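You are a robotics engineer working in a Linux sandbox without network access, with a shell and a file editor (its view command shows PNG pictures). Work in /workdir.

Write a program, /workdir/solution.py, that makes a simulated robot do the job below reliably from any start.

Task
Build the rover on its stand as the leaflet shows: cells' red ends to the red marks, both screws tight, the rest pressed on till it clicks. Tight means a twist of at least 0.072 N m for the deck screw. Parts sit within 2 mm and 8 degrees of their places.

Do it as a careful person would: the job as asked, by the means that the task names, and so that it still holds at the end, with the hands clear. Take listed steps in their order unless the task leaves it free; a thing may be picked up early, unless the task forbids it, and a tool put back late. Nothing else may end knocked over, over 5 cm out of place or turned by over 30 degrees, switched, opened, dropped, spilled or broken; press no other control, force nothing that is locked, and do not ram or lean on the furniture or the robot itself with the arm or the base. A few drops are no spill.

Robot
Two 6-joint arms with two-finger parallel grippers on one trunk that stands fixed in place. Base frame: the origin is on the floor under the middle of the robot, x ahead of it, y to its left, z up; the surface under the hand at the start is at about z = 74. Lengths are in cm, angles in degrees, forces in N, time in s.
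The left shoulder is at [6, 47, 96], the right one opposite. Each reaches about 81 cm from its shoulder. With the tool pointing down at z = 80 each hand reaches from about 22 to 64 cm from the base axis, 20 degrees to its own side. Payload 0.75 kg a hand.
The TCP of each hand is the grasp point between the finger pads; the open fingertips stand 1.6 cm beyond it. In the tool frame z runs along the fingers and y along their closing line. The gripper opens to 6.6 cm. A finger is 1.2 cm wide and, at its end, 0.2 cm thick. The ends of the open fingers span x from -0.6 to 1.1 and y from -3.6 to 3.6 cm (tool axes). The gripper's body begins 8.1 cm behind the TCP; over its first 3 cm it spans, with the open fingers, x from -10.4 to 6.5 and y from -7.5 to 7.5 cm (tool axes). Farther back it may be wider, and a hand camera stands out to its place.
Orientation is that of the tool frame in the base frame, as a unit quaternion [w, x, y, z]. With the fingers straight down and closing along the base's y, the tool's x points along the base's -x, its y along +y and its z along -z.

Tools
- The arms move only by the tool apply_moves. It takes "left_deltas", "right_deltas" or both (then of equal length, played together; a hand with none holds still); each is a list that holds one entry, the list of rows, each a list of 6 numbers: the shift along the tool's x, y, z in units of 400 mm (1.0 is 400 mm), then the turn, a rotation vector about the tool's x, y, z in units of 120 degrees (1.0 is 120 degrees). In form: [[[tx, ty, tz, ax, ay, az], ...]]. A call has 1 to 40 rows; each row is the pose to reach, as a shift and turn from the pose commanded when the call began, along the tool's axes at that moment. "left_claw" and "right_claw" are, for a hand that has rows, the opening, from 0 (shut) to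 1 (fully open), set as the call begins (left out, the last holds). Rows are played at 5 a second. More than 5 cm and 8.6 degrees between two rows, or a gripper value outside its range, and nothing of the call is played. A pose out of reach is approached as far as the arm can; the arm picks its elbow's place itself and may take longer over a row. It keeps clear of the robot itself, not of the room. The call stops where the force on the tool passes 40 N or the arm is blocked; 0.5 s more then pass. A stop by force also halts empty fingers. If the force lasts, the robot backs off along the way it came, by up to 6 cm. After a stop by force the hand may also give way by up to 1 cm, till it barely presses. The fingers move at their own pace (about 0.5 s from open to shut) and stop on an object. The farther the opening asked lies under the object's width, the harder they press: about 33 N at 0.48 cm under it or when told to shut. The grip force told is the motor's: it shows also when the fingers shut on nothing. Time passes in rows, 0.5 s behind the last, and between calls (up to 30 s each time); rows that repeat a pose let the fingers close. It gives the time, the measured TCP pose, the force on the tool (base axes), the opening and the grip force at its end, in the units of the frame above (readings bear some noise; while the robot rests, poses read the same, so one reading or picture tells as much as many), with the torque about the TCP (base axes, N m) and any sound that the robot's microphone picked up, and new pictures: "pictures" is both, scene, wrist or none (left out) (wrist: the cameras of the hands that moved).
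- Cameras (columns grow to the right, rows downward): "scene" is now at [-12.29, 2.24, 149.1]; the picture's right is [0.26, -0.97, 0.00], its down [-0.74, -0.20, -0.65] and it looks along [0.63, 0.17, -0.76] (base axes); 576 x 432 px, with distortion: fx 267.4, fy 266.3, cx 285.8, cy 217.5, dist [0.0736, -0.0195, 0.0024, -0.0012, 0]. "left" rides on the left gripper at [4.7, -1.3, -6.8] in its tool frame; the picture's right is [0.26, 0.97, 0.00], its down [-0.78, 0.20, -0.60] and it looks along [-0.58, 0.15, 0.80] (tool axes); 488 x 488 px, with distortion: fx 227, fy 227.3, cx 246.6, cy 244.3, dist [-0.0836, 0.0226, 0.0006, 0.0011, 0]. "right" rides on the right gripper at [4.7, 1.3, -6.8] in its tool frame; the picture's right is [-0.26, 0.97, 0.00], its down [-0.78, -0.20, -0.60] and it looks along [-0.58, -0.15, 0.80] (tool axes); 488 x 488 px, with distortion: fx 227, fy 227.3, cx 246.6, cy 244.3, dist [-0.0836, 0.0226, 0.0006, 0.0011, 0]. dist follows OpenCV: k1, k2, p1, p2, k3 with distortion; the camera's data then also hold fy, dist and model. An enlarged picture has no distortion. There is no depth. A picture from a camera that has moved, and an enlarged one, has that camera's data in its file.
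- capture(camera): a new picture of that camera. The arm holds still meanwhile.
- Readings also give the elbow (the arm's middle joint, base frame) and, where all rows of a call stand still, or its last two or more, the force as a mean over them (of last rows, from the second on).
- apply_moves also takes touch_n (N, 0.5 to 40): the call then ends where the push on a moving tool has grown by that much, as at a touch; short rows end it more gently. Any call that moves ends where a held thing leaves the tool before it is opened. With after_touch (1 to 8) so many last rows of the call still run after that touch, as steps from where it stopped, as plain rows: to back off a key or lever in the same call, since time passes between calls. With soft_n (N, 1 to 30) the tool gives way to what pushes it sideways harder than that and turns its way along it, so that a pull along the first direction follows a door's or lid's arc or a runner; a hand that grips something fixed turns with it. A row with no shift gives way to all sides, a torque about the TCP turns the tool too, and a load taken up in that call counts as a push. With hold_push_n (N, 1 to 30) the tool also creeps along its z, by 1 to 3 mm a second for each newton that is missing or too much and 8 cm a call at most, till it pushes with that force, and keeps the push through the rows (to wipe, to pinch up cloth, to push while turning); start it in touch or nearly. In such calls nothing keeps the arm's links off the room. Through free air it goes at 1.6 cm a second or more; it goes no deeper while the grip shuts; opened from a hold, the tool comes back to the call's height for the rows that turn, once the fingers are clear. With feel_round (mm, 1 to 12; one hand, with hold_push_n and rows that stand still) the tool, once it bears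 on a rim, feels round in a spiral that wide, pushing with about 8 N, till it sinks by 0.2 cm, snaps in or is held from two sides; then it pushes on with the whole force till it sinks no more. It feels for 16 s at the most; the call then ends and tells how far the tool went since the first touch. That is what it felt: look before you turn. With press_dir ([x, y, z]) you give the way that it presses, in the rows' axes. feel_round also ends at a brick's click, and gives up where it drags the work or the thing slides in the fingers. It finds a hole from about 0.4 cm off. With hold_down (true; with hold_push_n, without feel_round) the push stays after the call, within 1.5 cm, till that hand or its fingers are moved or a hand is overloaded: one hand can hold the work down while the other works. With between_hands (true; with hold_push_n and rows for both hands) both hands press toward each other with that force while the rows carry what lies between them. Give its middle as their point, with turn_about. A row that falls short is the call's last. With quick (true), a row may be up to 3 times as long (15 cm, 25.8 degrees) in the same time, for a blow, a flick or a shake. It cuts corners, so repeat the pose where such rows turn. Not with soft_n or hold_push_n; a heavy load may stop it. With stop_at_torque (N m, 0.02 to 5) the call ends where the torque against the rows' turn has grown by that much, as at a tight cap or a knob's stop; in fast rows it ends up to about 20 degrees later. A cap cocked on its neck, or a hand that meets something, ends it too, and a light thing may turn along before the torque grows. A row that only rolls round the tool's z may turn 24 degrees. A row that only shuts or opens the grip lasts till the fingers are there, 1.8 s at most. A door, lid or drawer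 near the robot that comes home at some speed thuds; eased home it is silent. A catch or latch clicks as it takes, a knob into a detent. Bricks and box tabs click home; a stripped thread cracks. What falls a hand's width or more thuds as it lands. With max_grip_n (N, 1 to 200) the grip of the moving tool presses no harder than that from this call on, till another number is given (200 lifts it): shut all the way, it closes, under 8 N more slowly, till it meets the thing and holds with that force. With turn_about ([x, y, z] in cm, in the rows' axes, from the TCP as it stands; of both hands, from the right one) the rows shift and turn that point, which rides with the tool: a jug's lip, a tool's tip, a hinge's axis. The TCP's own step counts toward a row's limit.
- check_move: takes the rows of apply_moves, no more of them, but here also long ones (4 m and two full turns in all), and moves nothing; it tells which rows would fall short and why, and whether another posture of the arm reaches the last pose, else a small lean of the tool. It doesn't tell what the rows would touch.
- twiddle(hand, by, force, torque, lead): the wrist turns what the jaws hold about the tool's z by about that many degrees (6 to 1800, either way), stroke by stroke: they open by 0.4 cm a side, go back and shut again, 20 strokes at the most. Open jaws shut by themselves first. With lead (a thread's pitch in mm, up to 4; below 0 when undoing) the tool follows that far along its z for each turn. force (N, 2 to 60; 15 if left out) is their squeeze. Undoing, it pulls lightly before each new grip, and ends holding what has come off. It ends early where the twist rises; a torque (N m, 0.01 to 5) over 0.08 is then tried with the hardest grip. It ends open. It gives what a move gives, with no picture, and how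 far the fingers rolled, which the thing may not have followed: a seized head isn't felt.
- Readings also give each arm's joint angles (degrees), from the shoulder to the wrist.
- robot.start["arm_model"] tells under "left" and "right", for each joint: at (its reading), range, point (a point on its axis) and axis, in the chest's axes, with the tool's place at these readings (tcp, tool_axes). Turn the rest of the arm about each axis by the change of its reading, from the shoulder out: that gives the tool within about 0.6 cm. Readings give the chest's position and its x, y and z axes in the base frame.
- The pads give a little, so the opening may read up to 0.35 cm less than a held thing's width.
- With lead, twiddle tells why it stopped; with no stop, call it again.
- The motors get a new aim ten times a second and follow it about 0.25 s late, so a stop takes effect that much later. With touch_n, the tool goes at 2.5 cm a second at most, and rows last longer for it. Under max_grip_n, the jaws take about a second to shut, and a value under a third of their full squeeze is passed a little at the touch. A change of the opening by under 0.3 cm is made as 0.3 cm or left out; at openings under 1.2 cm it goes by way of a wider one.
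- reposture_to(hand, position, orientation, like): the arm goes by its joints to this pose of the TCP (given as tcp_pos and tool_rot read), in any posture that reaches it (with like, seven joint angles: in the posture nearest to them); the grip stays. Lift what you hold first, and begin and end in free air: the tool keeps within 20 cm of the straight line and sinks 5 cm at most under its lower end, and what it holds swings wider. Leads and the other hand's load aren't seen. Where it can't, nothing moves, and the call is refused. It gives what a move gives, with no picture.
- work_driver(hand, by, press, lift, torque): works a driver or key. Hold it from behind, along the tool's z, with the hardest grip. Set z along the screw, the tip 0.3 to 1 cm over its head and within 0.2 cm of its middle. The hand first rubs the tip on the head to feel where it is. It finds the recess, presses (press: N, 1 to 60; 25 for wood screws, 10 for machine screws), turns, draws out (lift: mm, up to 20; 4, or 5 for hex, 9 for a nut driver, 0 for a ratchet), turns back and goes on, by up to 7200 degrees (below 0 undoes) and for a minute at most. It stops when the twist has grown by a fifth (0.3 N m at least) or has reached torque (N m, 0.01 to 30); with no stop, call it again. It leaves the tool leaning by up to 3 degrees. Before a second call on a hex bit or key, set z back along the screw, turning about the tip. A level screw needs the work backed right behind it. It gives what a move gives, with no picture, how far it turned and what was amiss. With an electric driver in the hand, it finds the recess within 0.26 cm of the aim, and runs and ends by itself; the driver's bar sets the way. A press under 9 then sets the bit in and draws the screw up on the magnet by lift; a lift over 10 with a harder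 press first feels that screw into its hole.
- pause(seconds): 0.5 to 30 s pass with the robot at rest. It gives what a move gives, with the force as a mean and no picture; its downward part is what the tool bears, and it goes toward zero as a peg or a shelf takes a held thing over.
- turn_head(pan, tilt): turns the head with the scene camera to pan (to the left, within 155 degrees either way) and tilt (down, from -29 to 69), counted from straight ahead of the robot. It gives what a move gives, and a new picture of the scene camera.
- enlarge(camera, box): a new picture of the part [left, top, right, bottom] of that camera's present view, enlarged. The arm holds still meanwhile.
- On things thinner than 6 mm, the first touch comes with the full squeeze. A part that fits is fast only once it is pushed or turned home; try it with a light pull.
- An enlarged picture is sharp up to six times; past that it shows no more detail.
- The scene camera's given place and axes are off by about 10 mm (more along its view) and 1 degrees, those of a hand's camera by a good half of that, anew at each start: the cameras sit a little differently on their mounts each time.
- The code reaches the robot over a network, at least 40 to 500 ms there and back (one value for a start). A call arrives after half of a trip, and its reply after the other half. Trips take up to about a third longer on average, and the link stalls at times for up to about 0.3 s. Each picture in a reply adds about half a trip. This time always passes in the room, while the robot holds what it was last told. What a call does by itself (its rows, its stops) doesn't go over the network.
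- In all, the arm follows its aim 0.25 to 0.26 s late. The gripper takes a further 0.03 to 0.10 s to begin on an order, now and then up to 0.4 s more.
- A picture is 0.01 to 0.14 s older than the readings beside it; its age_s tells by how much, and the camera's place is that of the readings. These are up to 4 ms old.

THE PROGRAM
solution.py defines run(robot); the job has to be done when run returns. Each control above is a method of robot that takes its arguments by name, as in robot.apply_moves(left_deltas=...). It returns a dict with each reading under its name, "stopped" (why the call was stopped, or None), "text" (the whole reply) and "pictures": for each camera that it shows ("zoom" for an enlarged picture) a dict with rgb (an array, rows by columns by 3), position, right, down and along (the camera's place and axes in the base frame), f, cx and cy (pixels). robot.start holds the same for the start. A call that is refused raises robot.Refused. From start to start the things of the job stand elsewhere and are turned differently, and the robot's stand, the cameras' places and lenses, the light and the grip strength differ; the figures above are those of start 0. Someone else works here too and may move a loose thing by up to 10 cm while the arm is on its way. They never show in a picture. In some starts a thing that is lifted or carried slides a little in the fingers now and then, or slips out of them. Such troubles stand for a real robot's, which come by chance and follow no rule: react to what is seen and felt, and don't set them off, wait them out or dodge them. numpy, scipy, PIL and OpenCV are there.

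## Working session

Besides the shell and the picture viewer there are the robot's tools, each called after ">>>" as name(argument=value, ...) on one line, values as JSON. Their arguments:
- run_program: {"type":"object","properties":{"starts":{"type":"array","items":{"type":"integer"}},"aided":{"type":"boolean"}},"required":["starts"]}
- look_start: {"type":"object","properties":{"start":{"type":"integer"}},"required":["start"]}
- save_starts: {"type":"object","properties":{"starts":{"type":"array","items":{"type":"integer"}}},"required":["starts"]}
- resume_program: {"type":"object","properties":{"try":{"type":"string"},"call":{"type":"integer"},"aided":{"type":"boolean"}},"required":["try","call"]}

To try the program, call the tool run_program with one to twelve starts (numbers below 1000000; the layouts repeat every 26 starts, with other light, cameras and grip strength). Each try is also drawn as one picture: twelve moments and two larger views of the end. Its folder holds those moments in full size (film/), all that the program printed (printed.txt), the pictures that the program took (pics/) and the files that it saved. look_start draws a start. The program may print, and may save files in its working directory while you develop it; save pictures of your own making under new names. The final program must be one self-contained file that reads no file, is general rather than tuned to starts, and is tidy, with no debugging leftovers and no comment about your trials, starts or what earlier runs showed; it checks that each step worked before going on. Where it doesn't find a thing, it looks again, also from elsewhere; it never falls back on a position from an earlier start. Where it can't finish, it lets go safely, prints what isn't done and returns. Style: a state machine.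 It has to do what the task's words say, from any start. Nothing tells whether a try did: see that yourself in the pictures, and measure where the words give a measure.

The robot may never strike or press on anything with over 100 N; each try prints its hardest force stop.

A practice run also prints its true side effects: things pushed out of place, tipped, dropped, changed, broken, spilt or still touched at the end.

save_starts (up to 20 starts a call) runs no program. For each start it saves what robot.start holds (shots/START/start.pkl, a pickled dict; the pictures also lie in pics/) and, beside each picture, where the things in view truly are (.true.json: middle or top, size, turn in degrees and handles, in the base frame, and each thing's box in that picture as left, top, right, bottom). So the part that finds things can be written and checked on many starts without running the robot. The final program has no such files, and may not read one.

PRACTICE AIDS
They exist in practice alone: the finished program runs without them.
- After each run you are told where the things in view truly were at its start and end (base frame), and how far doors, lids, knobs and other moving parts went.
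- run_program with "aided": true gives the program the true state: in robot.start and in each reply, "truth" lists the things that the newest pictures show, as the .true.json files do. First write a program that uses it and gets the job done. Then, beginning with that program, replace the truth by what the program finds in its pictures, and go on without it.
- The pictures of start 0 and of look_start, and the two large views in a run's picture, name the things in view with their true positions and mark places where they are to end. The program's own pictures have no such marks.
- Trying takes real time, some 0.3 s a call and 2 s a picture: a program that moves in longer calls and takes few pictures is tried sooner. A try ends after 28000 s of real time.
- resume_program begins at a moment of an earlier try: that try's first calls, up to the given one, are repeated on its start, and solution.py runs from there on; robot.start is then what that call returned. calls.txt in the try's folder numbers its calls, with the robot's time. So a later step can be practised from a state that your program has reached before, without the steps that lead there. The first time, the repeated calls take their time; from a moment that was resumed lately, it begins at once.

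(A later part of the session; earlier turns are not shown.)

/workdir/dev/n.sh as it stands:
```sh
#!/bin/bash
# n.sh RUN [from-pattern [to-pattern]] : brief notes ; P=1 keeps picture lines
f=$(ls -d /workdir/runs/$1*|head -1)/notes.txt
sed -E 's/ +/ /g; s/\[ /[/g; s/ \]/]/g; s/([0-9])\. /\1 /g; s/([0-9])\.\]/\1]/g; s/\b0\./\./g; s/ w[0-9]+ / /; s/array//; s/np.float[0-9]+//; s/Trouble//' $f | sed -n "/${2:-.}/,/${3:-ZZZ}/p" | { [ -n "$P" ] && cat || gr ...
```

>>> run_program(starts=[0,1,2,3])

```text
start 0: the program ran to its end; ended at 2957 s after 1338 calls; force stops 0; side effects: none; picture: runs/038_start0/film.png
truly, at the start (base frame, cm): gear motor middle [32.2, 27.4, 75.1], turned -171.0 degrees; gear motor middle [39.6, 2.3, 75.1], turned 159.0 degrees; battery cell middle [41.0, 26.0, 74.9], turned -168.0 degrees; battery cell middle [50.4, 44.7, 74.9], turned 89.0 degrees; rover deck middle [43.3, -8.3, 76.0], turned -85.0 degrees; motor clip middle [28.3, 0.4, 74.6], turned 22.0 degrees; motor clip middle [51.9, 8.1, 74.6], turned -146.0 degrees; front bumper middle [44.9, 46.8, 74.8], turned -106.0 degrees; deck screw middle [22.5, -2.2, 74.3], turned -131.0 degrees; deck screw middle [28.7, -6.8, 74.3], turned -122.0 degrees; rover controller middle [44.0, 36.2, 74.8], turned -58.0 degrees; motor shield middle [61.7, 41.8, 74.9], turned -172.0 degrees; sonar sensor middle [51.5, 15.6, 74.7], turned 140.0 degrees; lamp dome middle [52.3, -22.1, 74.6], turned 103.0 degrees; lamp dome middle [56.0, -12.6, 74.6], turned 141.0 degrees; rover antenna middle [36.9, 51.7, 74.8], turned -56.0 degrees
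truly, at the end (base frame, cm): gear motor middle [41.5, 18.2, 77.9], turned 180.0 degrees; gear motor middle [41.4, 9.6, 77.9], turned 180.0 degrees; battery cell middle [33.3, 14.0, 77.7], turned -90.0 degrees; battery cell middle [36.4, 13.9, 77.7], turned 90.0 degrees; rover deck middle [37.7, 14.0, 80.8], turned -90.0 degrees; motor clip middle [39.6, 10.3, 78.2], turned -90.0 degrees; motor clip middle [39.7, 17.5, 78.2], turned 90.0 degrees; front bumper middle [30.6, 13.9, 77.6], turned -90.0 degrees; deck screw middle [31.3, 15.7, 80.3], turned -73.0 degrees; rover controller middle [38.3, 14.0, 81.6], turned -90.0 degrees; motor shield middle [38.0, 14.0, 82.7], turned -90.0 degrees; sonar sensor middle [32.4, 14.0, 82.4], turned -90.0 degrees; lamp dome middle [35.4, 18.5, 75.2], turned 1.0 degrees; lamp dome middle [34.3, 12.0, 81.8], turned -86.0 degrees; rover antenna middle [42.5, 14.0, 83.8], turned -38.0 degrees; rover wheel middle [50.0, 26.0, 77.0], turned -176.0 degrees
pick: the motor is not where it was
check: the screw is not in its place
return_driver: the right arm was stopped: stopped in row 8 (right hand
insert: the antenna does not go into its place
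check: the green dome is not in its place
choose: there is no way to bring the green dome to its place
hunt: the green dome is nowhere to be seen
choose: there is no way to bring the green dome to its place
choose: there is no way to bring the green dome to its place
hunt: the green dome is nowhere to be seen
choose: there is no way to bring the green dome to its place
choose: there is no way to bring the green dome to its place
hunt: the green dome is nowhere to be seen
choose: there is no way to bring the green dome to its place

start 1: the program ran to its end; ended at 1147 s after 622 calls; force stops 1, the hardest at 45 N; side effects: rover bumper is still touched; picture: runs/038_start1/film.png
truly, at the start (base frame, cm): gear motor middle [42.9, 7.2, 75.1], turned 180.0 degrees; gear motor middle [42.9, -19.2, 75.1], turned 180.0 degrees; battery cell middle [49.7, 15.2, 74.9], turned 76.0 degrees; battery cell middle [38.5, 2.5, 74.9], turned -10.0 degrees; rover deck middle [40.0, -30.5, 75.7], turned -86.0 degrees; motor clip middle [39.2, 24.5, 74.6], turned 27.0 degrees; motor clip middle [65.1, -34.2, 74.6], turned -132.0 degrees; front bumper middle [59.1, 13.8, 74.8], turned -174.0 degrees; deck screw middle [38.0, -17.8, 74.3], turned -51.0 degrees; deck screw middle [58.1, -10.5, 74.3], turned 23.0 degrees; rover controller middle [43.4, 32.3, 74.8], turned -165.0 degrees; motor shield middle [62.4, 21.8, 74.9], turned -99.0 degrees; sonar sensor middle [60.2, 30.2, 74.7], turned 34.0 degrees; lamp dome middle [49.6, -22.3, 74.6], turned 150.0 degrees; lamp dome middle [60.9, -4.4, 74.6], turned 162.0 degrees; rover antenna middle [45.3, 2.5, 74.6], turned 33.0 degrees
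truly, at the end (base frame, cm): gear motor middle [50.9, -1.7, 77.8], turned -179.0 degrees; gear motor middle [51.0, -10.3, 77.8], turned -179.0 degrees; battery cell middle [43.0, -6.1, 78.2], turned -89.0 degrees; battery cell middle [46.0, -6.1, 78.0], turned 91.0 degrees; rover deck middle [40.0, -30.5, 75.7], turned -86.0 degrees; motor clip middle [49.1, -2.4, 78.2], turned 91.0 degrees; motor clip middle [49.3, -9.6, 78.2], turned 91.0 degrees; front bumper middle [40.5, -5.9, 80.0], turned -89.0 degrees; rover controller middle [43.4, 32.3, 74.8], turned -165.0 degrees; motor shield middle [62.4, 21.8, 74.9], turned -99.0 degrees; sonar sensor middle [60.2, 30.2, 74.7], turned 34.0 degrees; lamp dome middle [33.8, 10.2, 74.7], turned 129.0 degrees; rover antenna middle [45.3, 2.5, 74.6], turned 33.0 degrees; rover wheel middle [56.6, 6.7, 77.0], turned 180.0 degrees; rover wheel middle [56.8, -18.7, 77.0], turned 180.0 degrees; rover chassis middle [47.3, -6.1, 78.2], turned -89.0 degrees
()))
                                      ^^^^^^^^^^^^^^^^^^^^^^^^^^^^^^^^^^^^^^^^^^^
  File "solution.py", line 2760, in g
    CALLS[0]+=1; r=f(**k)
                   ~^^^^^
           ~~~~~~~~~~~~^^
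Refused: it found no way there; nothing moved
recover: it found no way there; nothing moved
Traceback (most recent call last):
  File "solution.py", line 2733, in g
    try: return f(self,*a)
                ~^^^^^^^^^
  File "solution.py", line 2648, in recover
    some.renew_aim()
    ~~~~~~~~~~~~~~^^
  File "solution.py", line 1217, in renew_aim
    self.read(self.robot.reposture_to(hand=self.hand, position=aim[:3, 3].tolist(), orientation=[w, x, y, z],
              ~~~~~~~~~~~~~~~~~~~~~~~^^^^^^^^^^^^^^^^^^^^^^^^^^^^^^^^^^^^^^^^^^^^^^^^^^^^^^^^^^^^^^^^^^^^^^^^
  File "solution.py", line 2760, in g
    CALLS[0]+=1; r=f(**k)
                   ~^^^^^
Refused: it found no way there; nothing moved
recover: it found no way there; nothing moved
Traceback (most recent call last):
  File "solution.py", line 2733, in g
    try: return f(self,*a)
                ~^^^^^^^^^
  File "solution.py", line 2648, in recover
    some.renew_aim()
    ~~~~~~~~~~~~~~^^
  File "solution.py", line 1217, in renew_aim
    self.read(self.robot.reposture_to(hand=self.hand, position=aim[:3, 3].tolist(), orientation=[w, x, y, z],
              ~~~~~~~~~~~~~~~~~~~~~~~^^^^^^^^^^^^^^^^^^^^^^^^^^^^^^^^^^^^^^^^^^^^^^^^^^^^^^^^^^^^^^^^^^^^^^^^
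  File "solution.py", line 2760, in g
    CALLS[0]+=1; r=f(**k)
                   ~^^^^^
Refused: it found no way there; nothing moved
recover: it found no way there; nothing moved

start 2: the program ran to its end; ended at 751 s after 379 calls; force stops 0; side effects: none; picture: runs/038_start2/film.png
truly, at the start (base frame, cm): gear motor middle [49.7, 15.5, 75.1], turned -153.0 degrees; gear motor middle [43.5, -8.4, 75.1], turned -170.0 degrees; battery cell middle [41.6, 21.2, 74.9], turned 0.0 degrees; battery cell middle [51.6, 34.2, 74.9], turned -129.0 degrees; rover deck middle [42.0, -16.9, 76.0], turned -94.0 degrees; motor clip middle [34.1, 2.1, 74.6], turned -39.0 degrees; motor clip middle [60.3, 0.5, 74.6], turned 22.0 degrees; front bumper middle [51.6, 41.2, 74.8], turned 173.0 degrees; deck screw middle [34.3, -34.0, 74.3], turned -167.0 degrees; rover controller middle [60.6, 27.1, 74.8], turned -88.0 degrees; motor shield middle [35.6, 32.7, 74.9], turned 78.0 degrees; sonar sensor middle [59.9, 10.8, 74.7], turned 52.0 degrees; lamp dome middle [72.4, -28.6, 74.6], turned 104.0 degrees; lamp dome middle [36.1, 7.2, 74.6], turned 12.0 degrees; rover antenna middle [35.4, 41.5, 74.8], turned -34.0 degrees; rover wheel middle [58.7, 19.1, 77.0], turned -178.0 degrees
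truly, at the end (base frame, cm): gear motor middle [34.0, -6.8, 75.1], turned 136.0 degrees; gear motor middle [49.1, 0.0, 78.3], turned -171.0 degrees; battery cell middle [41.6, 21.2, 74.9], turned 0.0 degrees; battery cell middle [51.6, 34.2, 74.9], turned -129.0 degrees; rover deck middle [42.0, -16.9, 76.0], turned -94.0 degrees; motor clip middle [34.1, 2.1, 74.6], turned -39.0 degrees; motor clip middle [30.4, 14.2, 74.6], turned 145.0 degrees; front bumper middle [51.6, 41.2, 74.8], turned 173.0 degrees; deck screw middle [56.9, -14.5, 74.3], turned 18.0 degrees; deck screw middle [34.3, -34.0, 74.3], turned -167.0 degrees; rover controller middle [60.6, 27.1, 74.8], turned -88.0 degrees; motor shield middle [35.6, 32.7, 74.9], turned 78.0 degrees; sonar sensor middle [59.9, 10.8, 74.7], turned 52.0 degrees; lamp dome middle [36.1, 7.2, 74.6], turned 12.0 degrees; rover antenna middle [35.4, 41.5, 74.8], turned -34.0 degrees; rover wheel middle [58.7, 19.1, 77.0], turned -178.0 degrees
pick: the grip on the clip is 0.0 cm wide, which doesn't fit
pick: the grip on the clip is 0.0 cm wide, which doesn't fit
insert: the rover can't be made out
insert: the rover can't be made out
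insert: the rover can't be made out
insert: the rover can't be made out
insert: the rover can't be made out
insert: the rover can't be made out
insert: the rover can't be made out
insert: the rover can't be made out
insert: the rover can't be made out
insert: the rover can't be made out
insert: the rover can't be made out
insert: the rover can't be made out
insert: the rover can't be made out
insert: the rover can't be made out
insert: the rover can't be made out
insert: the rover can't be made out
insert: the rover can't be made out

start 3: the program ran to its end; ended at 3130 s after 1333 calls; force stops 0; side effects: none; picture: runs/038_start3/film.png
truly, at the start (base frame, cm): gear motor middle [35.0, -3.4, 75.1], turned 161.0 degrees; gear motor middle [35.8, -15.5, 75.1], turned -177.0 degrees; battery cell middle [35.3, 15.3, 74.9], turned -166.0 degrees; battery cell middle [63.8, 29.5, 74.9], turned 37.0 degrees; rover deck middle [48.9, -27.1, 75.7], turned -90.0 degrees; motor clip middle [54.9, 25.3, 74.6], turned -140.0 degrees; motor clip middle [44.9, -18.6, 74.6], turned 54.0 degrees; front bumper middle [54.4, 16.6, 74.8], turned 31.0 degrees; deck screw middle [35.3, -32.8, 74.4], turned -46.0 degrees; deck screw middle [31.1, -21.3, 74.3], turned -120.0 degrees; rover controller middle [36.6, 28.5, 74.8], turned 150.0 degrees; motor shield middle [48.0, 31.0, 74.9], turned -137.0 degrees; sonar sensor middle [64.9, 16.5, 74.7], turned 67.0 degrees; lamp dome middle [51.6, -14.9, 74.6], turned -34.0 degrees; lamp dome middle [47.8, -37.7, 74.6], turned 23.0 degrees; rover antenna middle [61.5, 1.4, 74.8], turned -41.0 degrees
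truly, at the end (base frame, cm): gear motor middle [51.5, -1.8, 77.9], turned 179.0 degrees; gear motor middle [51.3, -10.5, 77.9], turned 179.0 degrees; battery cell middle [46.4, -6.0, 77.7], turned 89.0 degrees; battery cell middle [43.4, -6.0, 77.7], turned -91.0 degrees; rover deck middle [47.7, -6.1, 80.8], turned -91.0 degrees; motor clip middle [49.7, -2.5, 78.2], turned 89.0 degrees; motor clip middle [49.6, -9.7, 78.3], turned 89.0 degrees; front bumper middle [40.6, -5.9, 77.6], turned -91.0 degrees; deck screw middle [54.1, -7.3, 80.3], turned -30.0 degrees; rover controller middle [48.3, -6.1, 81.6], turned -91.0 degrees; motor shield middle [48.0, -6.1, 82.7], turned 89.0 degrees; sonar sensor middle [42.4, -6.0, 82.4], turned -91.0 degrees; rover antenna middle [52.5, -6.1, 83.8], turned -63.0 degrees; rover wheel middle [53.5, 0.1, 77.8], turned 180.0 degrees; rover wheel middle [53.3, -12.4, 77.7], turned -178.0 degrees; electric cross screwdriver middle [60.2, -37.6, 89.9], turned -105.0 degrees
insert: the bumper does not go into its place
```

View /workdir/runs/038_start3/film.png

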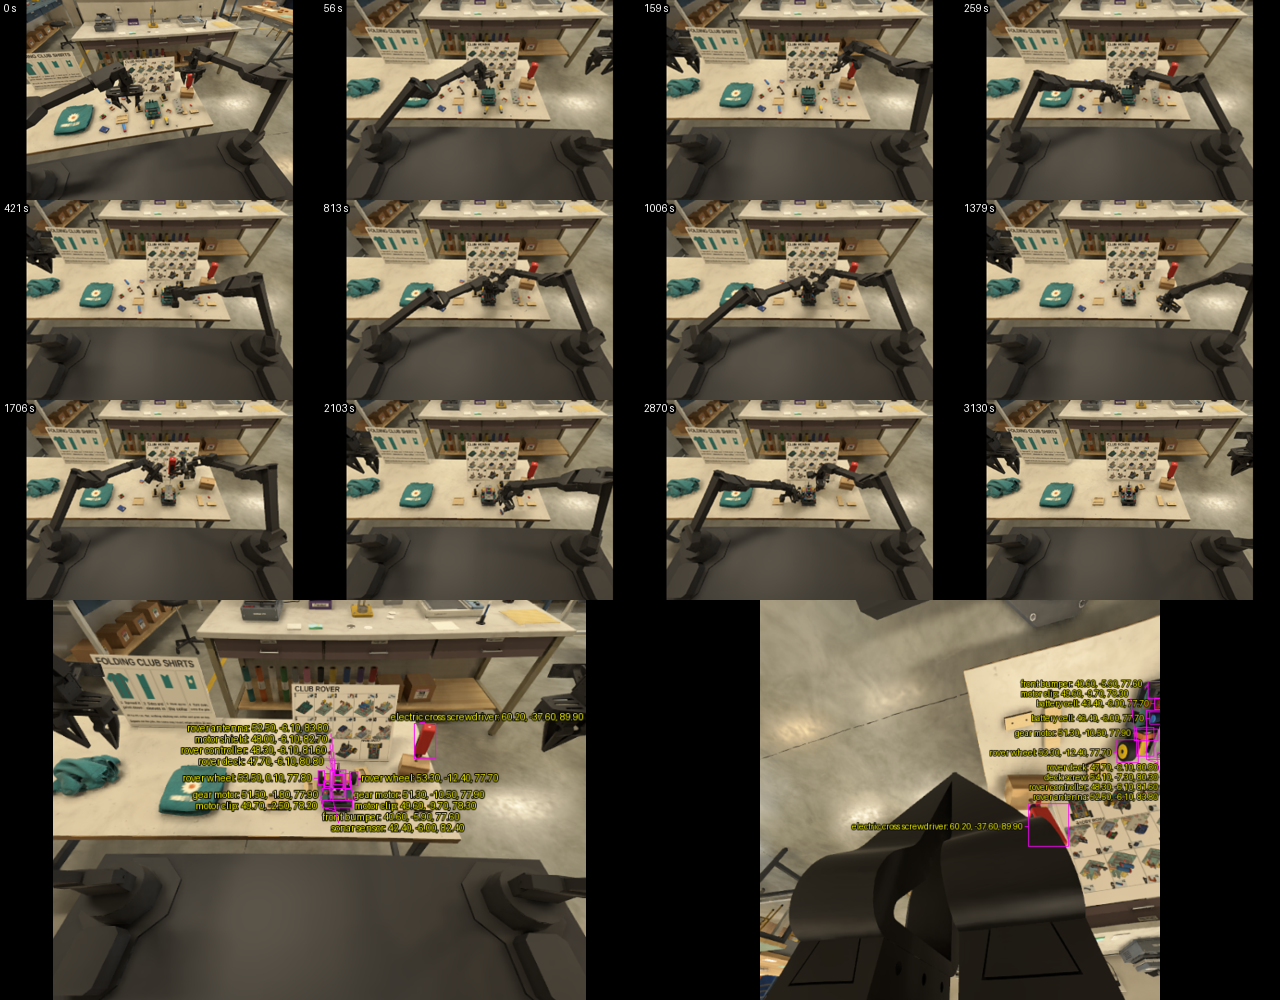

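```bash
cd /workdir && cat src/c_shapes.py | cut -c1-200
```

```text
# ---------------------------------------------------------------- the kit
# The rover's frame: x to the right, y to its rear, z up from the chassis plate's top.
# Each part's frame is parallel to it when the part is fitted (the left motor, wheel and cell are turned).

TABLE_TOP, PLATE_HEIGHT, DECK_TOP = 74.0, 2.8, 4.0
STAND_BARS = (-4.5, 1.3)  # only between these y is the chassis borne by its stand
SCREW_HOLES, SCREW_RISE = ((-1.8, -6.2), (1.1, 6.7)), 0.47  # how far a screw stands out before it is driven


def peg(radius, zs, colour, at):
    return lathe([(radius, zs[0]), (radius, zs[1] - 0.12), (radius - 0.1, zs[1])], colour, at, 12)


def chassis_solids():
    side = frame((3.6, 3.975), 0.957, 3.165, 0.305, 0.745, "teal") + peg(0.295, (0, 0.9), "teal", (4.2, -6.4))
    for x, y in itertools.product((2.17, 5.03), (1.42, 2.98)):
        side += box((x - 0.165, x + 0.165), (y - 0.1, y + 0.1), (0, 0.58), "teal")
    out = prism(rounded(5.39, 7.49, 0.15) + [0, 0.29], (-0.3, 0), "teal") + mirrored(side, 0)
    for sign, y in ((-1, -1.0), (1, -4.1)):
        out += frame((0, y), 3.343, 0.946, 0.256, 0.795, "black")
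        out += box((sign * 3.7, sign * 5.2), (y - 0.7, y + 0.7), (0, 0.01), "red")
    for x, y in SCREW_HOLES:
        out += mirrored(box((x - 0.545, x + 0.545), (y - 0.545, y + 0.545), (0, 3.2), "teal"), 0)
        out += spot(0.422, 3.2, "yellow", (x, y)) + spot(0.228, 3.203, "black", (x, y))
        out += peg(0.25, (3.2, 4.0), "teal", (-x, y))
    return out


def motor_solids():
    def can(radius, flat, ys, colour):
        a = np.linspace(-1, 1, 7) * np.arcsin(flat / radius)
        return solid([(radius * np.sin(k), y, s * radius * np.cos(k)) for y in ys for k in a for s in (1, -1)], colour, 30)

    return (box((-0.935, 0.935), (-0.635, 3.08), (-1.125, 1.125), "yellow", 0.155)
            + can(1.12, 0.91, (-2.74, -0.635), "shiny") + can(1.02, 0.75, (-3.08, -2.74), "black")
            + moved(shift(0, 1.975, 0) @ TO_X, peg(0.27, (0.935, 2.32), "table", (0, 0))))


def clip_solids():
    leg = solid([(x, s * y, z) for x in (1.29, 1.7) for s in (1, -1) for y, z in ((0.5, 0), (0.6, 0.2), (0.6, 2.28))],
                "orange")
    return box((-1.7, 1.7), (-0.6, 0.6), (2.28, 2.7), "orange", 0.08) + mirrored(leg, 0)


def cell_solids():
    def drum(z0, z1, colour):
        return lathe([(0.805, z0), (0.925, z0 + 0.12), (0.925, z1 - 0.12), (0.805, z1)], colour)

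    return moved(TO_X, drum(-3.24, 2.48, "sky") + drum(2.48, 3.24, "red") + spot(0.4, 3.26, "shiny"))


def bumper_solids():
    block = box((3.5, 4.9), (-1.1, 0.7), (0, 1.25), "black", 0.04) + spot(0.32, 1.25, "black", (4.2, 0))
    return box((-5.37, 5.37), (-1.585, -0.96), (0, 1.6), "black", 0.15) + mirrored(block, 0)


def deck_solids():
    out = prism(rounded(2.895, 7.3, 0.42) + [0, 0.3], (-0.8, 0), "grey") + peg(0.25, (0, 0.8), "grey", (0, 5.08))
    for hole in SCREW_HOLES:
        out += mirrored(spot(0.262, 0, "black", hole), 0)
    for x, colour in ((2.0, "red"), (-2.0, "green")):
        out += spot(0.795, 0, colour, (x, -3.1)) + peg(0.24, (0, 0.7), "grey", (x, -3.1))
    for half, y, top in ((0.59, 2.9, 0.6), (0.59, -1.1, 0.6), (0.79, -4.9, 0.7)):
        out += box((-half, half), (y - 0.15, y + 0.15), (0, top), "grey", 0.05)
    return out


def screw_solids(colour):
    return (lathe([(0.45, 0), (0.45, 0.28), (0.42, 0.365), (0.36, 0.42)], colour, sides=16)
            + lathe([(0.16, -1.29), (0.245, -1.19), (0.245, 0)], colour, sides=12))


def controller_solids():
    return (box((-1.9, 1.9), (-2.8, 2.8), (0, 1.0), "black") + box((-1.87, 1.87), (-2.77, 2.77), (1.0, 1.04), "navy")
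            + box((-0.47, 0.47), (2.08, 2.85), (1.04, 1.42), "shiny")
            + box((-0.51, 0.51), (-0.6, 0.42), (1.04, 1.17), "black"))


def shield_solids():
    return (mirrored(box((1.155, 1.7), (-1.71, 1.71), (0, 0.85), "black"), 0)
            + box((-1.7, 1.7), (-1.76, 1.76), (0.85, 0.97), "red")
            + mirrored(box((-1.0, 1.0), (1.0, 1.71), (0.97, 1.7), "green", 0.07), 1)
            + box((-0.7, 0.7), (-0.7, 0.7), (0.97, 1.8), "black", 0.07))


def sonar_solids():
    eye = moved(shift(1.31, 0, 2.12) @ TO_Y, rod(0.8, (-0.82, -0.02), "shiny"))
    return (box((-1.39, 1.39), (-0.59, 0.59), (0, 1.05), "orange") + box((-0.85, 0.85), (-0.2, 0.2), (-0.003, 0), "black")
            + box((-2.25, 2.25), (-0.02, 0.29), (1.05, 3.12), "navy") + mirrored(eye, 0))


def dome_solids(colour):
    return lathe([(0.65, 0), (0.65, 1.48), (0.51, 2.0)], colour)


def antenna_solids():
    return (lathe([(0.785, 0), (0.785, 1.6), (0.287, 2.215)], "black")
            + lathe([(0.287, 2.215), (0.216, 5.8), (0.09, 6.0)], "black", sides=12))


def wheel_solids():
    tyre = lathe([(2.43, 0), (2.6, 0.17), (2.6, 1.69), (2.43, 1.86)], "black", sides=40)
    return moved(TO_X, tyre + rod(0.605, (-0.52, 0), "yellow") + spot(0.28, -0.52, "black")
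                 + rod(1.79, (1.86, 1.88), "yellow", sides=32) + spot(0.49, 1.88, "grey"))


def bit_solids():
    """The end of the electric driver's shaft, from the tip."""
    return (lathe([(0.08, 0), (0.25, 0.55), (0.3, 0.97), (0.3, 2.44)], "shiny", sides=12)
            + rod(0.335, (2.44, 4.0), "shiny", sides=16))


def handle_solids():
    body = solid([(x, y, 16.59 + side * (4.745 + 0.617 * np.cos(a))) for a in (0.05, 0.5, 1.0, 1.57) for side in (1, -1)
                  for x, y in rounded(*[1.477 + 0.617 * np.sin(a)] * 2, 0.617 * np.sin(a))], "red", 60)
    return (rod(0.335, (4.0, 8.64), "shiny", sides=16) + lathe([(0.69, 8.64), (1.44, 9.45), (1.44, 11.23)], "black")
            + body + mirrored(box((2.0, 2.104), (-1.294, 1.294), (12.62, 19.0), "black"), 0)
            + box((-0.43, 0.43), (-3.08, 0), (9.84, 10.73), "red", 0.1)
            + box((-0.43, 0.43), (0, 2.08), (9.84, 10.73), "green", 0.1))


def stand_solids():
    """The stand's foot and the posts that fence the chassis in."""
    def post(xs, ys):
        return box(xs, ys, (-2.5, 0), "steel")

    return (box((-4.93, 4.93), (-8.07, 8.77), (-2.8, -2.5), "steel") + post((-1, 1), (-7.68, -7.28)) + post((-1, 1), (7.9, 8.3))
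            + mirrored(post((5.45, 5.85), (-4.5, -2.9)) + post((5.45, 5.85), (-0.3, 1.3)), 0))


def leaflet_solids():
    """The board with the leaflet's grid and its darkest pictures, from the middle of its front edge."""
    def printed(outline, colour):
        return prism(outline, (0, 0.02), colour)

    out = box((-21, 21), (0, 29.7), (-0.5, 0), "table") + box((-21, 21), (-0.3, 0), (-0.5, 0), "black")
    for y in (0.8, 9.5, 18.1, 26.8):
        out += box((-20, 20), (y - 0.04, y + 0.04), (0, 0.02), "table")
    for x in (-20, -12, -4, 4, 12, 20):
        out += box((x - 0.04, x + 0.04), (9.5 if x > 0 else 0.8, 26.8), (0, 0.02), "table")
    out += printed([(-19.7, 20.9), (-16, 23.5), (-12.4, 21.2), (-15.7, 19)], "teal")
    out += printed([(5.7, 22.4), (7.1, 23.8), (10.2, 22.6), (9, 20.8)], "sky")
    return moved(shift(0, 0, 0.3) @ spin(60.5, 0, 0), out) + box((-21, 21), (1, 15), (0, 0.4), "table")


def finger_solids(opening):
    """The fingers in the frame of their tips: first their ends, then their roots."""
    def section(back, grow=0.0):
        return [(x, opening / 2 + y, -back) for x in (-0.5 - 0.365 * back - grow, 0.5 + 0.195 * back + grow)
                for y in (0.103 * back, 0.143 + 0.448 * back + grow)]

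    root = solid(section(4.0, 0.05) + section(7.0, 0.2) + [(x, y, -9.7) for x, y, _ in section(5.5)], "black")
    return mirrored(solid(section(0) + section(4.2), "black", 30), 1), mirrored(root, 1)


SOLIDS = {"chassis": chassis_solids(), "motor": motor_solids(), "clip": clip_solids(), "cell": cell_solids(),
          "bumper": bumper_solids(), "deck": deck_solids(),
          "screw": screw_solids("glitter"),
          "plain screw": screw_solids("shiny") + spot(0.36, 0.42, "table") + spot(0.29, 0.423, "steel"),
          "controller": controller_solids(), "shield": shield_solids(), "sonar": sonar_solids(),
          "red dome": dome_solids("red"), "green dome": dome_solids("green"), "antenna": antenna_solids(),
          "wheel": wheel_solids(), "bit": bit_solids(), "handle": handle_solids(), "driver": bit_solids() + handle_solids(),
          "stand": stand_solids(), "leaflet": leaflet_solids(),
          "holder": box((-5.28, 5.28), (-3.5, 3.5), (0, 7.07), "wood") + spot(0.5, 7.07, "black"),
          "platform": box((-30, 14.5), (-75, 75), (74, 84), "black"), "turret": rod(7, (-12, -1), "black")}
IN_HOLDER = shift(0, 0, 0.7)
SOLIDS["driver in holder"] = SOLIDS["holder"] + moved(IN_HOLDER, SOLIDS["driver"])
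SHAPES = {name: Shape(solids) for name, solids in SOLIDS.items()}


def resting(kind, down, raised=0.0):
    """The pose of a part that lies on the face nearest to a direction, with its centre over the origin."""
    shape = SHAPES[kind]
    faces = ConvexHull(shape.points).equations
    face = faces[(faces[:, :3] @ unit(down)).argmax()]
    t = pose(Rotation.align_vectors([-EZ], [face[:3]])[0].as_matrix())
    return shift(*-apply(t, shape.centre)[:2], raised - face[3]) @ t


# For each kind of part: the colour to look for, and how it can lie. First come the ways in which the kit is laid out.
LOOKS = {"motor": ("yellow", [-EZ, EZ], [-EX]), "clip": ("orange", [EY], [-EZ, EZ, EX]), "cell": ("sky", [-EZ], []),
         "bumper": ("black", [-EZ], [(0, 0.2, 1), -EY, EY]), "deck": ("grey", [-EZ], []),
         "screw": ("glitter", [(0, 1, -0.2)], [EZ, -EZ]), "controller": ("navy", [-EZ], [EZ, EX, -EX]),
         "shield": ("green", [-EZ], [EZ, EX]), "sonar": ("navy", [(0, -1, -0.08)], [-EZ, (0, 1, 0.15)]),
         "red dome": ("red", [EY], [-EZ]), "green dome": ("green", [EY], [-EZ]), "antenna": ("black", [EY], [-EZ]),
         "wheel": ("black", [-EZ], [EX, (-1, 0, -0.25)])}
TABLE_RESTS = {kind: [(resting(kind, down), 0.0 if k < len(usual) else 0.5) for k, down in enumerate(usual + rare)]
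               for kind, (_, usual, rare) in LOOKS.items()}
PROPPED = {"wheel": [resting("wheel", -EZ, 0.4)], "deck": [resting("deck", -EZ, 1.2)]}
USUAL_RESTS = {kind: [t for t, risk in rests if not risk] + PROPPED.get(kind, []) for kind, rests in TABLE_RESTS.items()}
RESTS = {kind: USUAL_RESTS[kind] + [t for t, risk in rests if risk] for kind, rests in TABLE_RESTS.items()}
RESTS["holder"], RESTS["driver"], PROPPED["driver"] = [np.eye(4)], [IN_HOLDER], [IN_HOLDER]
ROUND = {"cell": EX, "wheel": EX, "screw": EZ, "antenna": EZ, "red dome": EZ, "green dome": EZ}  # about these axes
KIT = {"deck": 1, "wheel": 2, "motor": 2, "cell": 2, "controller": 1, "sonar": 1, "shield": 1, "clip": 2, "red dome": 1,
       "green dome": 1, "bumper": 1, "antenna": 1, "screw": 2}


def laid(kind, t):
    """The pose nearest to a given one in which a part rests on the table."""
    middle = SHAPES[kind].centre
    x, y, z = apply(t, middle)
    rest = min(RESTS[kind], key=lambda r: angle_between(r[2, :3], t[2, :3]) + abs(apply(r, middle)[2] + TABLE_TOP - z))
    m = t[:3, :3] @ rest[:3, :3].T
    return shift(x, y, TABLE_TOP) @ spin(0, 0, np.degrees(np.arctan2(m[1, 0] - m[0, 1], m[0, 0] + m[1, 1]))) @ rest
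```

```bash
cd /workdir && cat > dev/b.sh <<'E'
#!/bin/bash
# b.sh RUN [from [to]] : very brief notes
/workdir/dev/n.sh "$@" | sed -E 's/ R (aim|[0-9.]+)( \[[^]]*\])?: m / /g; s/ #[0-9]+//g' | cut -c1-${W:-600}
E
chmod +x dev/b.sh; dev/b.sh 038_start2 | head -14; echo; dev/b.sh 038_start1 | W=900 tail -12 | cut -c1-1500
```

```text
survey t0 motor;calibrate t10 motor;CK87;
pick t132 motor left cost 14.2 direct False clip tilt 32>32 wNone at [60 1 75]; !! ("the grip on the clip is .0 cm wide, which doesn't fit");CK100;
pick t175 motor left cost 12.6 direct False clip tilt 35>35 wNone at [60 1 75]; !! ("the grip on the clip is .0 cm wide, which doesn't fit");CK115;
pick t217 motor left cost 15.1 direct False clip tilt 36>36 wNone at [60 1 75];CK132;
pick t258 motor right cost 2.1 motor tilt 30>30 w1.87 at [43 -8 75];insert t292 motor; !! ("the rover can't be made out");insert t300 motor; !! ("the rover can't be made out");CK159;
pick t318 motor right cost 2.1 motor tilt 30>30 w1.87 at [41 -9 75];insert t349 motor; !! ("the rover can't be made out");insert t357 motor; !! ("the rover can't be made out");CK185;
pick t374 motor right cost 2.1 motor tilt 30>30 w1.87 at [41 -9 75];insert t403 motor; !! ("the rover can't be made out");insert t410 motor; !! ("the rover can't be made out");CK210;
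pick t427 motor right cost 2.1 motor tilt 30>30 w1.87 at [41 -8 75];insert t457 motor; !! ("the rover can't be made out");insert t464 motor; hold 10 [-4.03 -3.76 .38] 50; [2 -1 107] .1; [-9 16 50] .4; [-3 9 6] .5; check False ((.72), ([.02, .04, .12, -.31, -.13, .23]));CK241;
pick t496 motor left cost .3 motor tilt 10>10 w1.87 at [49 16 75];insert t529 motor; !! ("the rover can't be made out");insert t536 motor; !! ("the rover can't be made out");CK271;
pick t552 motor left cost .0 motor tilt 10>10 w1.87 at [32 25 75];insert t577 motor; !! ("the rover can't be made out");insert t584 motor; !! ("the rover can't be made out");CK297;
pick t602 motor left cost .0 motor tilt 10>10 w1.87 at [34 -7 75];insert t621 motor; !! ("the rover can't be made out");insert t628 motor; !! ("the rover can't be made out");CK322;
pick t645 motor left cost .1 motor tilt 10>10 w1.87 at [34 -8 75];insert t668 motor; !! ("the rover can't be made out");insert t676 motor; !! ("the rover can't be made out");CK349;
pick t693 motor left cost .0 motor tilt 10>10 w1.87 at [33 -7 75];insert t718 motor; !! ("the rover can't be made out");insert t726 motor; !! ("the rover can't be made out");CK378;finish t742 motor;

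survey t0 motor;calibrate t10 motor;CK89;
pick t130 motor right cost 13.2 direct False red dome tilt 34>34 wNone at [61 -4 75];CK106;
pick t176 motor right cost .0 motor tilt 10>10 w1.87 at [43 -20 75];insert t198 motor; hold 10 [-3.97 -3.64 .32] 40; [-3 5 122] .2; [2 -6 35] .2; [-1 4 -2] .2; check False ((.56), ([0 , .02, -.05, -.25, -.77, .02]));CK140;
pick t240 motor right cost 4.1 motor tilt 30>30 w1.87 at [43 7 75];insert t260 motor; hold 10 [-4.35 -3.7 0] 60; [8 15 112] .6; [-11 5 70] .2; [9 10 113] .3; [-9 8 80] .6; [10 9 111] .1; [-1 10 87] .5; [15 10 109] .2; [-1 13 98] .7; [10 10 113] .6; [3 25 119] .7; [7 14 128] .2; [-5 29 127] .8; [8 4 121] .4; [4 4 99] .4; [-3 5 112] .3; [-14 18 114] .6; [0 1 115] .2; [-10 8 111] .5; [-3 -1 112] .7; [-21 10 112] .8; [-1 -14 112] .1; [-15 -2 110] .6; [-18 -1 118] .4; [-49 10 111] 1.0; [-9 -26 118] .3; [-24 -8 119] 1.0; [-4 -16 133] .4; [-13 -24 84] .3; [-2 -12 134] .3; [-5 -30 65] .4; [1 -11 124] 
pick t536 motor right cost 4.1 motor tilt 20>20 w1.87 at [33 -14 75];insert t572 motor; hold 10 [-4.35 -3.7 0] 60; [-13 11 133] .5; [-17 11 74] .6; [1 3 111] .2; [-1 13 53] .4; [2 7 3] .3; check False ((.57), ([0 , .08, .01, .53, -.29, -.05]));CK355;
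pick t633 clip right cost 7.0 clip tilt 50>40 w3.4 at [65 -34 75];insert t661 clip; hold 10 [-4.03 -3.65 .38] 50; [-6 3 259] .2; [10 -12 166] .3; [4 -2 110] .1; [-3 3 9] .3; [0 -1 8] .3; > 385 heard: snap; [3 3 -1] .2 snap; check True ((.91), ([-.02, 0 , .02, .6 , .45, .03]));CK392;
pick t714 clip left cost 6.9 clip tilt 40>50 w3.4 at [39 24 75];insert t754 clip; hold 13 [3.97 -.86 .32] 40; [2 3 264] .2; [-6 0 182] .1; [18 13 145] .6; [11 20 59] .7; [-3 -8 251] .2; [-14 -7 170] .4; [-10 -4 107] .3; [1 0 11] .1; [-1 0 8] .4; > 437 heard: snap; [-4 0 1] .3 snap; check True ((.9), ([.03, .06, -0 , 1.51, -.98, -.49]));CK444;
pick t836 cell right cost 1.4 cell tilt 12>10 w1.85 at [38 2 75];insert t870 cell; [-7 4 75] .2; [10 7 -16] .1; check False ((.95), ([-.09, -.04, -.11, -.55, -.33, .01]));CK469;
pick t888 cell left cost 7.7 direct False cell tilt 7>8 w1.85 at [49 15 75];CK486;
pick t925 cell right cost 2.6 cell tilt 8>0 w1.85 at [34 2 75];insert t950 cell; [12 -1 69] .4; [1 -8 -32] .2; check False ((.95), ([-.05, -.06, -.03, .18, 1.47, -.34]));CK510;
pick t968 bumper left cost 11.6 direct False bumper tilt 20>20 w0.625 at [59 13 75];CK530;
pick t1013 bumper right cost 6.5 bumper tilt 10>10 w0.625 at [35 3 75];insert t1040 bumper; hold 18 [-4.03 -.86 .38] 50; [1 -3 120] .1; [-1 1 57] .2; [-4 5 51] .3; [-2 4 127] .2; [-21 15 115] .7; [-6 -6 134] .3; [-3 0 61] .3; [-5 5 37] .6; [9 2 127] .4; [-2 -1 62] .5; [-6 -2 34] .4; [-6 0 34] .6; [-6 0 33] .7; [-7 2 31] .8; [-8 5 25] 1.1; [-6 6 26] 1.0; [-10 12 22] 1.0; [-9 13 23] .9; [-8 11 23] 1.0; [-7 11 23] .9; > 606 stopped in row 2 (right hand): the force on the tool passed its limit at 45 N (the readings are from after the stop); the c; !! ('the right arm was stopped: stopped in row 2 (
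```

```bash
cd /workdir && cat src/e_arm.py
```

```text
# ---------------------------------------------------------------- cameras and arms

class Trouble(Exception):
    """A step did not work out."""


def camera_pose(picture):
    return pose(np.c_[picture["right"], picture["down"], picture["along"]], picture["position"])


class Camera:
    def __init__(self, robot, name):
        first = robot.start["pictures"][name]
        self.robot, self.name, self.tint = robot, name, table_tint(first["rgb"])
        self.size, self.focal = np.array(first["rgb"].shape[1::-1]), first["f"]
        self.centre, self.bulge = np.array([first["cx"], first["cy"]]), first.get("dist", (0, 0))

    def enlarged(self, slopes):
        """An enlarged picture that holds the rays (x, y, 1) with these slopes."""
        slopes = np.clip(slopes, -1.3, 1.3)
        r2 = (slopes ** 2).sum(1, keepdims=True)
        pixels = slopes * (1 + self.bulge[0] * r2 + self.bulge[1] * r2 ** 2) * self.focal + self.centre
        low, high = np.clip(pixels.min(0), 0, self.size), np.clip(pixels.max(0), 0, self.size)
        half = self.size / 2 * np.clip(((high - low) / self.size).max(), 1 / 6, 0.96)
        middle = np.clip((low + high) / 2, half, self.size - half)
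        window = [int(round(v)) for v in np.r_[middle - half, middle + half]]
        return self.robot.enlarge(camera=self.name, box=window)["pictures"]["zoom"]

    def look(self, eye, points, margin):
        """A view of points, with a margin (cm) round them."""
        seen = apply(inv(eye), points)
        depth = np.maximum(seen[:, 2:], 0.5)
        picture = self.enlarged(np.vstack([(seen[:, :2] + m) / depth for m in (-margin, margin)]))
        return View(balanced(picture["rgb"], self.tint), picture["f"], (picture["cx"] - 0.5, picture["cy"] - 0.5), eye)


FULL_OPENING = 6.6
TIPS = shift(0.3, 0, 1.7)  # the frame of the fingertips in that of the tool
STIFFNESS = np.radians([185.0, 200, 325, 63, 70, 20])  # N m a degree
HAND_MIDDLE = np.array([0, 0, -10.0])
FAST, SLOW = (4.0, 7.0), (0.5, 2.0)  # cm and degrees a row

# What is learnt about an arm from pictures: where its base stands, the zeros of its joints, how the camera sits,
# what is left over at the present place, and how the load sits in the fingers.
BASE, ZEROS, MOUNT, LOCAL, GRIP = (np.arange(6) + 6 * k for k in range(5))
DOUBTS = np.array([(1.3, 1.3, 0.3, 0.3, 0.3, 0.8), (0.7, 0.4, 0.4, 3.5, 1.5, 2.2), (0.35, 0.35, 0.6, 0.5, 0.6, 0.6),
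                   (0.025, 0.025, 0.025, 0.08, 0.08, 0.08), (0, 0, 0, 0, 0, 0)])

# How far the motors stop short of their aims: by a bias and a band of friction, both growing with the hand's lever.
BIAS, BIAS_RATE = np.array([(0, 0.13, -0.31, 0, 0, 0), (0, 3.17, 0, 4.6, 2.5, 0)])
BAND, BAND_RATE = np.array([(0.14, 0.33, 0.33, 0.14, 0.15, 0.16), (0, 1.58, 0, 0, 0, 0)])
SCATTER = np.array([0.15, 0.25, 0.3, 0.45, 0.4, 0.45])

# Spheres that cover the hand, in the frame of the fingertips. Those of the fingers, mostly mere points, move with them.
HAND_SPHERES = np.array([(0, y, -11.5, 2.1) for y in (-5.8, -2.9, 0, 2.9, 5.8)] + [
    (-0.2, 0, -15, 3.8), (-0.2, 0, -18.5, 3.6), (-5.2, 0, -14, 2.6), (-8.3, 0, -13.2, 2.8), (3.8, 0, -12.5, 2.4),
    (4.5, -1.3, -9.5, 1.6), (4.5, 1.3, -9.5, 1.6)])
FINGER_SPHERES = np.array([(x, y, -back, 0) for back in (0, 0.4, 0.9, 1.5, 2.2, 3, 4)
                           for x in np.linspace(-0.5 - 0.365 * back, 0.5 + 0.195 * back, 3 if back < 2 else 4)
                           for y in (0.103 * back, 0.143 + 0.448 * back)]
                          + [(x, 1.7, -back, 1.4) for back in (5.8, 8) for x in (-1.6, 0.6)])


def hand_spheres(tips, opening):
    """Centres (..., n, 3) and radii of the spheres of a hand at poses (..., 4, 4) of its fingertips."""
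    local = np.vstack([HAND_SPHERES, FINGER_SPHERES, FINGER_SPHERES * [1, -1, 1, 1]])
    sides = np.repeat([0, 0.5, -0.5], [len(HAND_SPHERES), len(FINGER_SPHERES), len(FINGER_SPHERES)])
    centres = local[:, :3] + (np.asarray(opening)[..., None] * sides)[..., None] * EY
    return centres @ np.swapaxes(tips[..., :3, :3], -1, -2) + tips[..., None, :3, 3], local[:, 3]


class Arm:
    """One arm. Its joints are the motors' angles; its poses are those of the true fingertips on the bench."""

    def __init__(self, robot, hand):
        self.robot, self.hand, self.camera = robot, hand, Camera(robot, hand)
        self.state, self.doubt = np.zeros(DOUBTS.size), np.diag(DOUBTS.ravel() ** 2)
        self.bias, self.band, self.weight = BIAS.copy(), BAND.copy(), 0.0
        self.joints, self.load, self.seat, self.in_step, self.parked = None, None, np.eye(4), False, False
        self.shut, self.heard = False, ""
        self.read(robot.start)
        self.aim = self.reading
        self.mount = inv(self.reading @ TIPS) @ camera_pose(robot.start["pictures"][hand])

    def read(self, reply):
        w, x, y, z = reply[self.hand + "_tool_rot"]
        self.reading = pose(Rotation.from_quat([x, y, z, w]).as_matrix(), reply[self.hand + "_tcp_pos"])
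        self.opening, self.heard = reply[self.hand + "_gripper_width"], self.heard + str(reply.get("heard") or "")
        self.force = np.array(reply[self.hand + "_wrist_force"])
        rough = np.delete(reply[self.hand + "_joint angles"], 2).astype(float)
        weights = 1 / np.repeat([0.012, 0.06], 3)
        slopes = rates(functools.partial(forward, self.hand), rough, np.zeros(3)) * weights[:, None]
        left_over = step_to(forward(self.hand, rough), self.reading, np.zeros(3)) * weights
        joints = rough + np.linalg.solve(slopes.T @ slopes + np.eye(6) / 0.03 ** 2, slopes.T @ left_over)
        if self.joints is not None:
            self.forget(np.exp(-norm(joints - self.joints) / 60))
        self.joints = joints

    def forget(self, kept):
        """What was left over at one place holds less at another."""
        fade = np.ones(len(self.state))
        fade[LOCAL] = kept
        self.state = self.state * fade
        self.doubt = self.doubt * np.outer(fade, fade) + np.diag(DOUBTS.ravel() ** 2 * (1 - fade ** 2))

    def shaken(self, point):
        """The work, to which the arm's base is reckoned, may have slid a little about a point."""
        arm = SHOULDER[self.hand] - point
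        ways = np.array([(0.1, 0, 0, 0, 0, 0), (0, 0.1, 0, 0, 0, 0), np.r_[np.radians(np.cross(EZ, arm)), EZ] * 0.6])
        self.doubt[np.ix_(BASE, BASE)] += ways.T @ ways

    def carry(self, load, seat=np.eye(4), doubts=np.zeros(6)):
        """Notes what the fingers hold, where, and how well that is known."""
        self.load, self.seat = load, seat
        self.state[GRIP] = self.doubt[GRIP] = self.doubt[:, GRIP] = 0
        self.doubt[GRIP, GRIP] = np.square(doubts)

    def base(self, state):
        return nudged(np.eye(4), SHOULDER[self.hand], state[BASE])

    def tips(self, joints=None, state=None):
        joints, state = self.joints if joints is None else joints, self.state if state is None else state
        return self.base(state) @ forward(self.hand, joints + state[ZEROS]) @ TIPS @ exp6(state[LOCAL])

    def solve(self, tips):
        """The joints for poses of the fingertips; NaN out of reach."""
        return inverse(self.hand, inv(self.base(self.state)) @ tips @ inv(TIPS @ exp6(self.state[LOCAL]))) - self.state[ZEROS]

    def lens(self, state):
        return self.mount @ exp6(state[MOUNT])

    def eye(self, state=None):
        state = self.state if state is None else state
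        return self.tips(None, state) @ self.lens(state)

    def held(self, state=None):
        """The pose of the load in the frame of the fingertips."""
        return nudged(self.seat, np.zeros(3), (self.state if state is None else state)[GRIP])

    def spread(self, predict, point):
        slopes = rates(predict, self.state, point)
        return slopes @ self.doubt @ slopes.T

    def learn(self, predict, seen, information, point, floor=(0.01, 0.1)):
        """Takes in that a pose, which depends on the state, was seen."""
        slopes = rates(predict, self.state, point)
        noise = np.linalg.inv(information + 1e-4 * np.eye(6)) + np.diag(np.repeat(floor, 3) ** 2)
        gain = np.linalg.solve(slopes @ self.doubt @ slopes.T + noise, slopes @ self.doubt).T
        self.state = self.state + gain @ step_to(predict(self.state), seen, point)
        self.doubt = self.doubt - gain @ slopes @ self.doubt

    def touches(self, predict, point, way, short):
        """Takes in that a point of a pose has met something, though it seemed to be short of it along a way."""
        seen = predict(self.state)
        information = np.zeros((6, 6))
        information[:3, :3] = np.outer(way, way) / 0.04 ** 2
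        self.learn(predict, shift(*way * short) @ seen, information, point)

    def fingers(self):
        """The fingers as (shape, pose) pairs."""
        return [(Shape(solids), self.tips()) for solids in finger_solids(self.opening)]

    def hiding(self):
        """The fingers and their load as (shape, pose) pairs."""
        return self.fingers() + ([(self.load.shape, self.tips() @ self.held())] if self.load else [])

    def spheres(self, joints, opening=None, loaded=True):
        """Centres (..., n, 3) and radii of spheres that cover the arm and its load."""
        tips, (elbow, wrist) = self.tips(joints), links(self.hand, joints)[:2]
        centres, radii = hand_spheres(tips, self.opening if opening is None else opening)
        limbs = [wrist + (elbow - wrist) * share for share in np.linspace(0, 1, 7)]
        limbs += [elbow + (SHOULDER[self.hand] - elbow) * share for share in (0.17, 0.34)]
        load = apply(self.held(), self.load.shape.hull) if self.load and loaded else np.zeros((0, 3))
        load = load @ np.swapaxes(tips[..., :3, :3], -1, -2) + tips[..., None, :3, 3]
        return (np.concatenate([centres, np.stack(limbs, -2), load], -2),
                np.r_[radii, np.full(len(limbs), 4.0), np.zeros(load.shape[-2])])

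    def yielding(self, joints, force, point=np.zeros(3)):
        """How far the aims have to lie beyond the joints to give a force at a point of the fingertips' frame."""
        return joint_torques(self.hand, joints, apply(TIPS, point), force) / STIFFNESS

    def aims(self, joints, ways):
        """The aims that bring the motors to these joints as they turn these ways."""
        lever = joint_torques(self.hand, joints, HAND_MIDDLE, EZ)
        return (joints + self.bias + BIAS_RATE * lever + (self.band + BAND_RATE * abs(lever)) * ways
                + self.yielding(joints, self.weight * EZ))

    def note_lags(self, aim, ways, travel):
        """Learns from where the motors came to rest after a move through free air."""
        miss = aim - self.aims(self.joints, ways)
        if abs(miss).max() > 4:
            self.in_step = False
            raise Trouble(f"the {self.hand} arm did not get where it was sent")
        usual = np.clip(miss, -SCATTER, SCATTER)
        self.bias += (0.8 * (miss - usual) + (0.15 if travel > 5 else 0.3) * usual) * abs(ways)
        self.band = np.clip(self.band + 0.05 * usual * ways, 0.6 * BAND, 1.5 * BAND)

    def play(self, aims, opening=None, **options):
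        """Sends tool poses as rows."""
        steps = np.concatenate([self.aim[None], aims])
        parts = np.ceil(path_lengths(steps, 4.9, 8.4) + 1e-6).astype(int)
        aims = np.concatenate([between(a, b, n + 1)[1:] for a, b, n in zip(steps, steps[1:], parts)])
        if opening is not None:
            self.shut = opening == 0
            options[self.hand + "_claw"] = float(np.clip(opening / FULL_OPENING, 0, 1))
        for some in np.array_split(aims, -(-len(aims) // 40)):
            rows = [(log6(inv(self.aim) @ t) / np.repeat([40, 120], 3)).tolist() for t in some]
            reply = self.robot.apply_moves(**{self.hand + "_deltas": [rows]}, **options)
            self.read(reply)
            self.aim = some[-1]
            if reply["stopped"]:
                self.aim, self.in_step = self.reading, False
                raise Trouble(f"the {self.hand} arm was stopped: {reply['stopped']}")

    def paced(self, path, pace):
        """Joints for the rows along a path, with a gentle start and end."""
        lengths = np.maximum(path_lengths(forward(self.hand, path), *pace), abs(np.diff(path, axis=0)).max(1) / 10)
        along = np.r_[0, np.cumsum(lengths + 1e-9)]
        marks = along[-1] - np.array([0.5, 0.15, 0])
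        if marks[0] > 0.6:
            marks = np.r_[np.linspace(0.4, marks[0], int(np.ceil(marks[0] - 0.4)) + 1)[:-1], marks]
        return np.transpose([np.interp(marks[marks > 0], along, column) for column in path.T])

    def follow(self, paths, pace=FAST, opening=None, free=True):
        """Moves along paths of joints, making up for the motors' friction."""
        before = self.joints
        rows = np.vstack([self.paced(path, pace) for path in paths])
        ways = np.tanh(np.diff(np.vstack([before, rows]), axis=0) / 0.004)
        aims = self.aims(np.vstack([before, rows, rows[[-1, -1]]]), np.vstack([0.7 * ways[0], ways, ways[[-1, -1]]]))
        self.play(forward(self.hand, aims), opening)
        if free:
            steady = ways[-1] * (ways[-3:] * ways[-1] > 0.8).all(0)
            self.note_lags(aims[-1], steady, norm(self.joints - before))

    def line(self, goal, start=None):
        """The joints on the straight way of the fingertips to a pose."""
        start = self.tips() if start is None else start
        path = self.solve(between(start, goal, int(path_lengths(np.array([start, goal]), 0.5, 2)[0]) + 3))
        if joint_margin(path).min() < -2:
            raise Trouble(f"the {self.hand} arm can't reach")
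        return path

    def slide(self, goal, pace=SLOW, **options):
        self.follow([self.line(goal)], pace, **options)

    def settle(self, goal, within=(0.06, 0.5)):
        """Brings the fingertips to a pose close by, until the motors read it."""
        for _ in range(4):
            if path_lengths(np.array([self.tips(), goal]), *within)[0] < 1:
                break
            self.slide(goal)

    def push(self, goal, first, last, point, rows=4):
        """With the fingertips held up near a pose, changes the force that a point of their frame gives."""
        joints = self.solve(goal)
        yields = self.yielding(joints, np.linspace(first, last, rows + 1)[[*range(1, rows + 1), -1]], point)
        self.play(forward(self.hand, self.aims(joints, np.tanh(yields / 0.2)) + yields))

    def feel(self, way, force, width):
        """Feels round for a fit in a spiral of a width (mm), then pushes home."""
        direction = (self.base(self.state) @ self.aim)[:3, :3].T @ way
        reply = self.robot.apply_moves(**{self.hand + "_deltas": [[[0] * 6] * 3]}, hold_push_n=force, feel_round=width,
                                       press_dir=direction.tolist())
        self.read(reply)
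        self.renew_aim()

    def relax(self):
        """Takes back any push."""
        self.play(np.array([forward(self.hand, self.aims(self.joints, np.zeros(6)))] * 2))

    def set_opening(self, opening, **options):
        self.play(np.array([self.aim] * 4), opening, **options)

    def renew_aim(self):
        """Gives the arm an aim that is known outright: to stay where it is."""
        self.bias = BIAS.copy()
        aim = forward(self.hand, self.aims(self.joints, np.zeros(6)))
        x, y, z, w = Rotation.from_matrix(aim[:3, :3]).as_quat().tolist()
        self.read(self.robot.reposture_to(hand=self.hand, position=aim[:3, 3].tolist(), orientation=[w, x, y, z],
                                          like=np.insert(self.joints, 2, 0).tolist()))
        self.aim, self.in_step = aim, True
```

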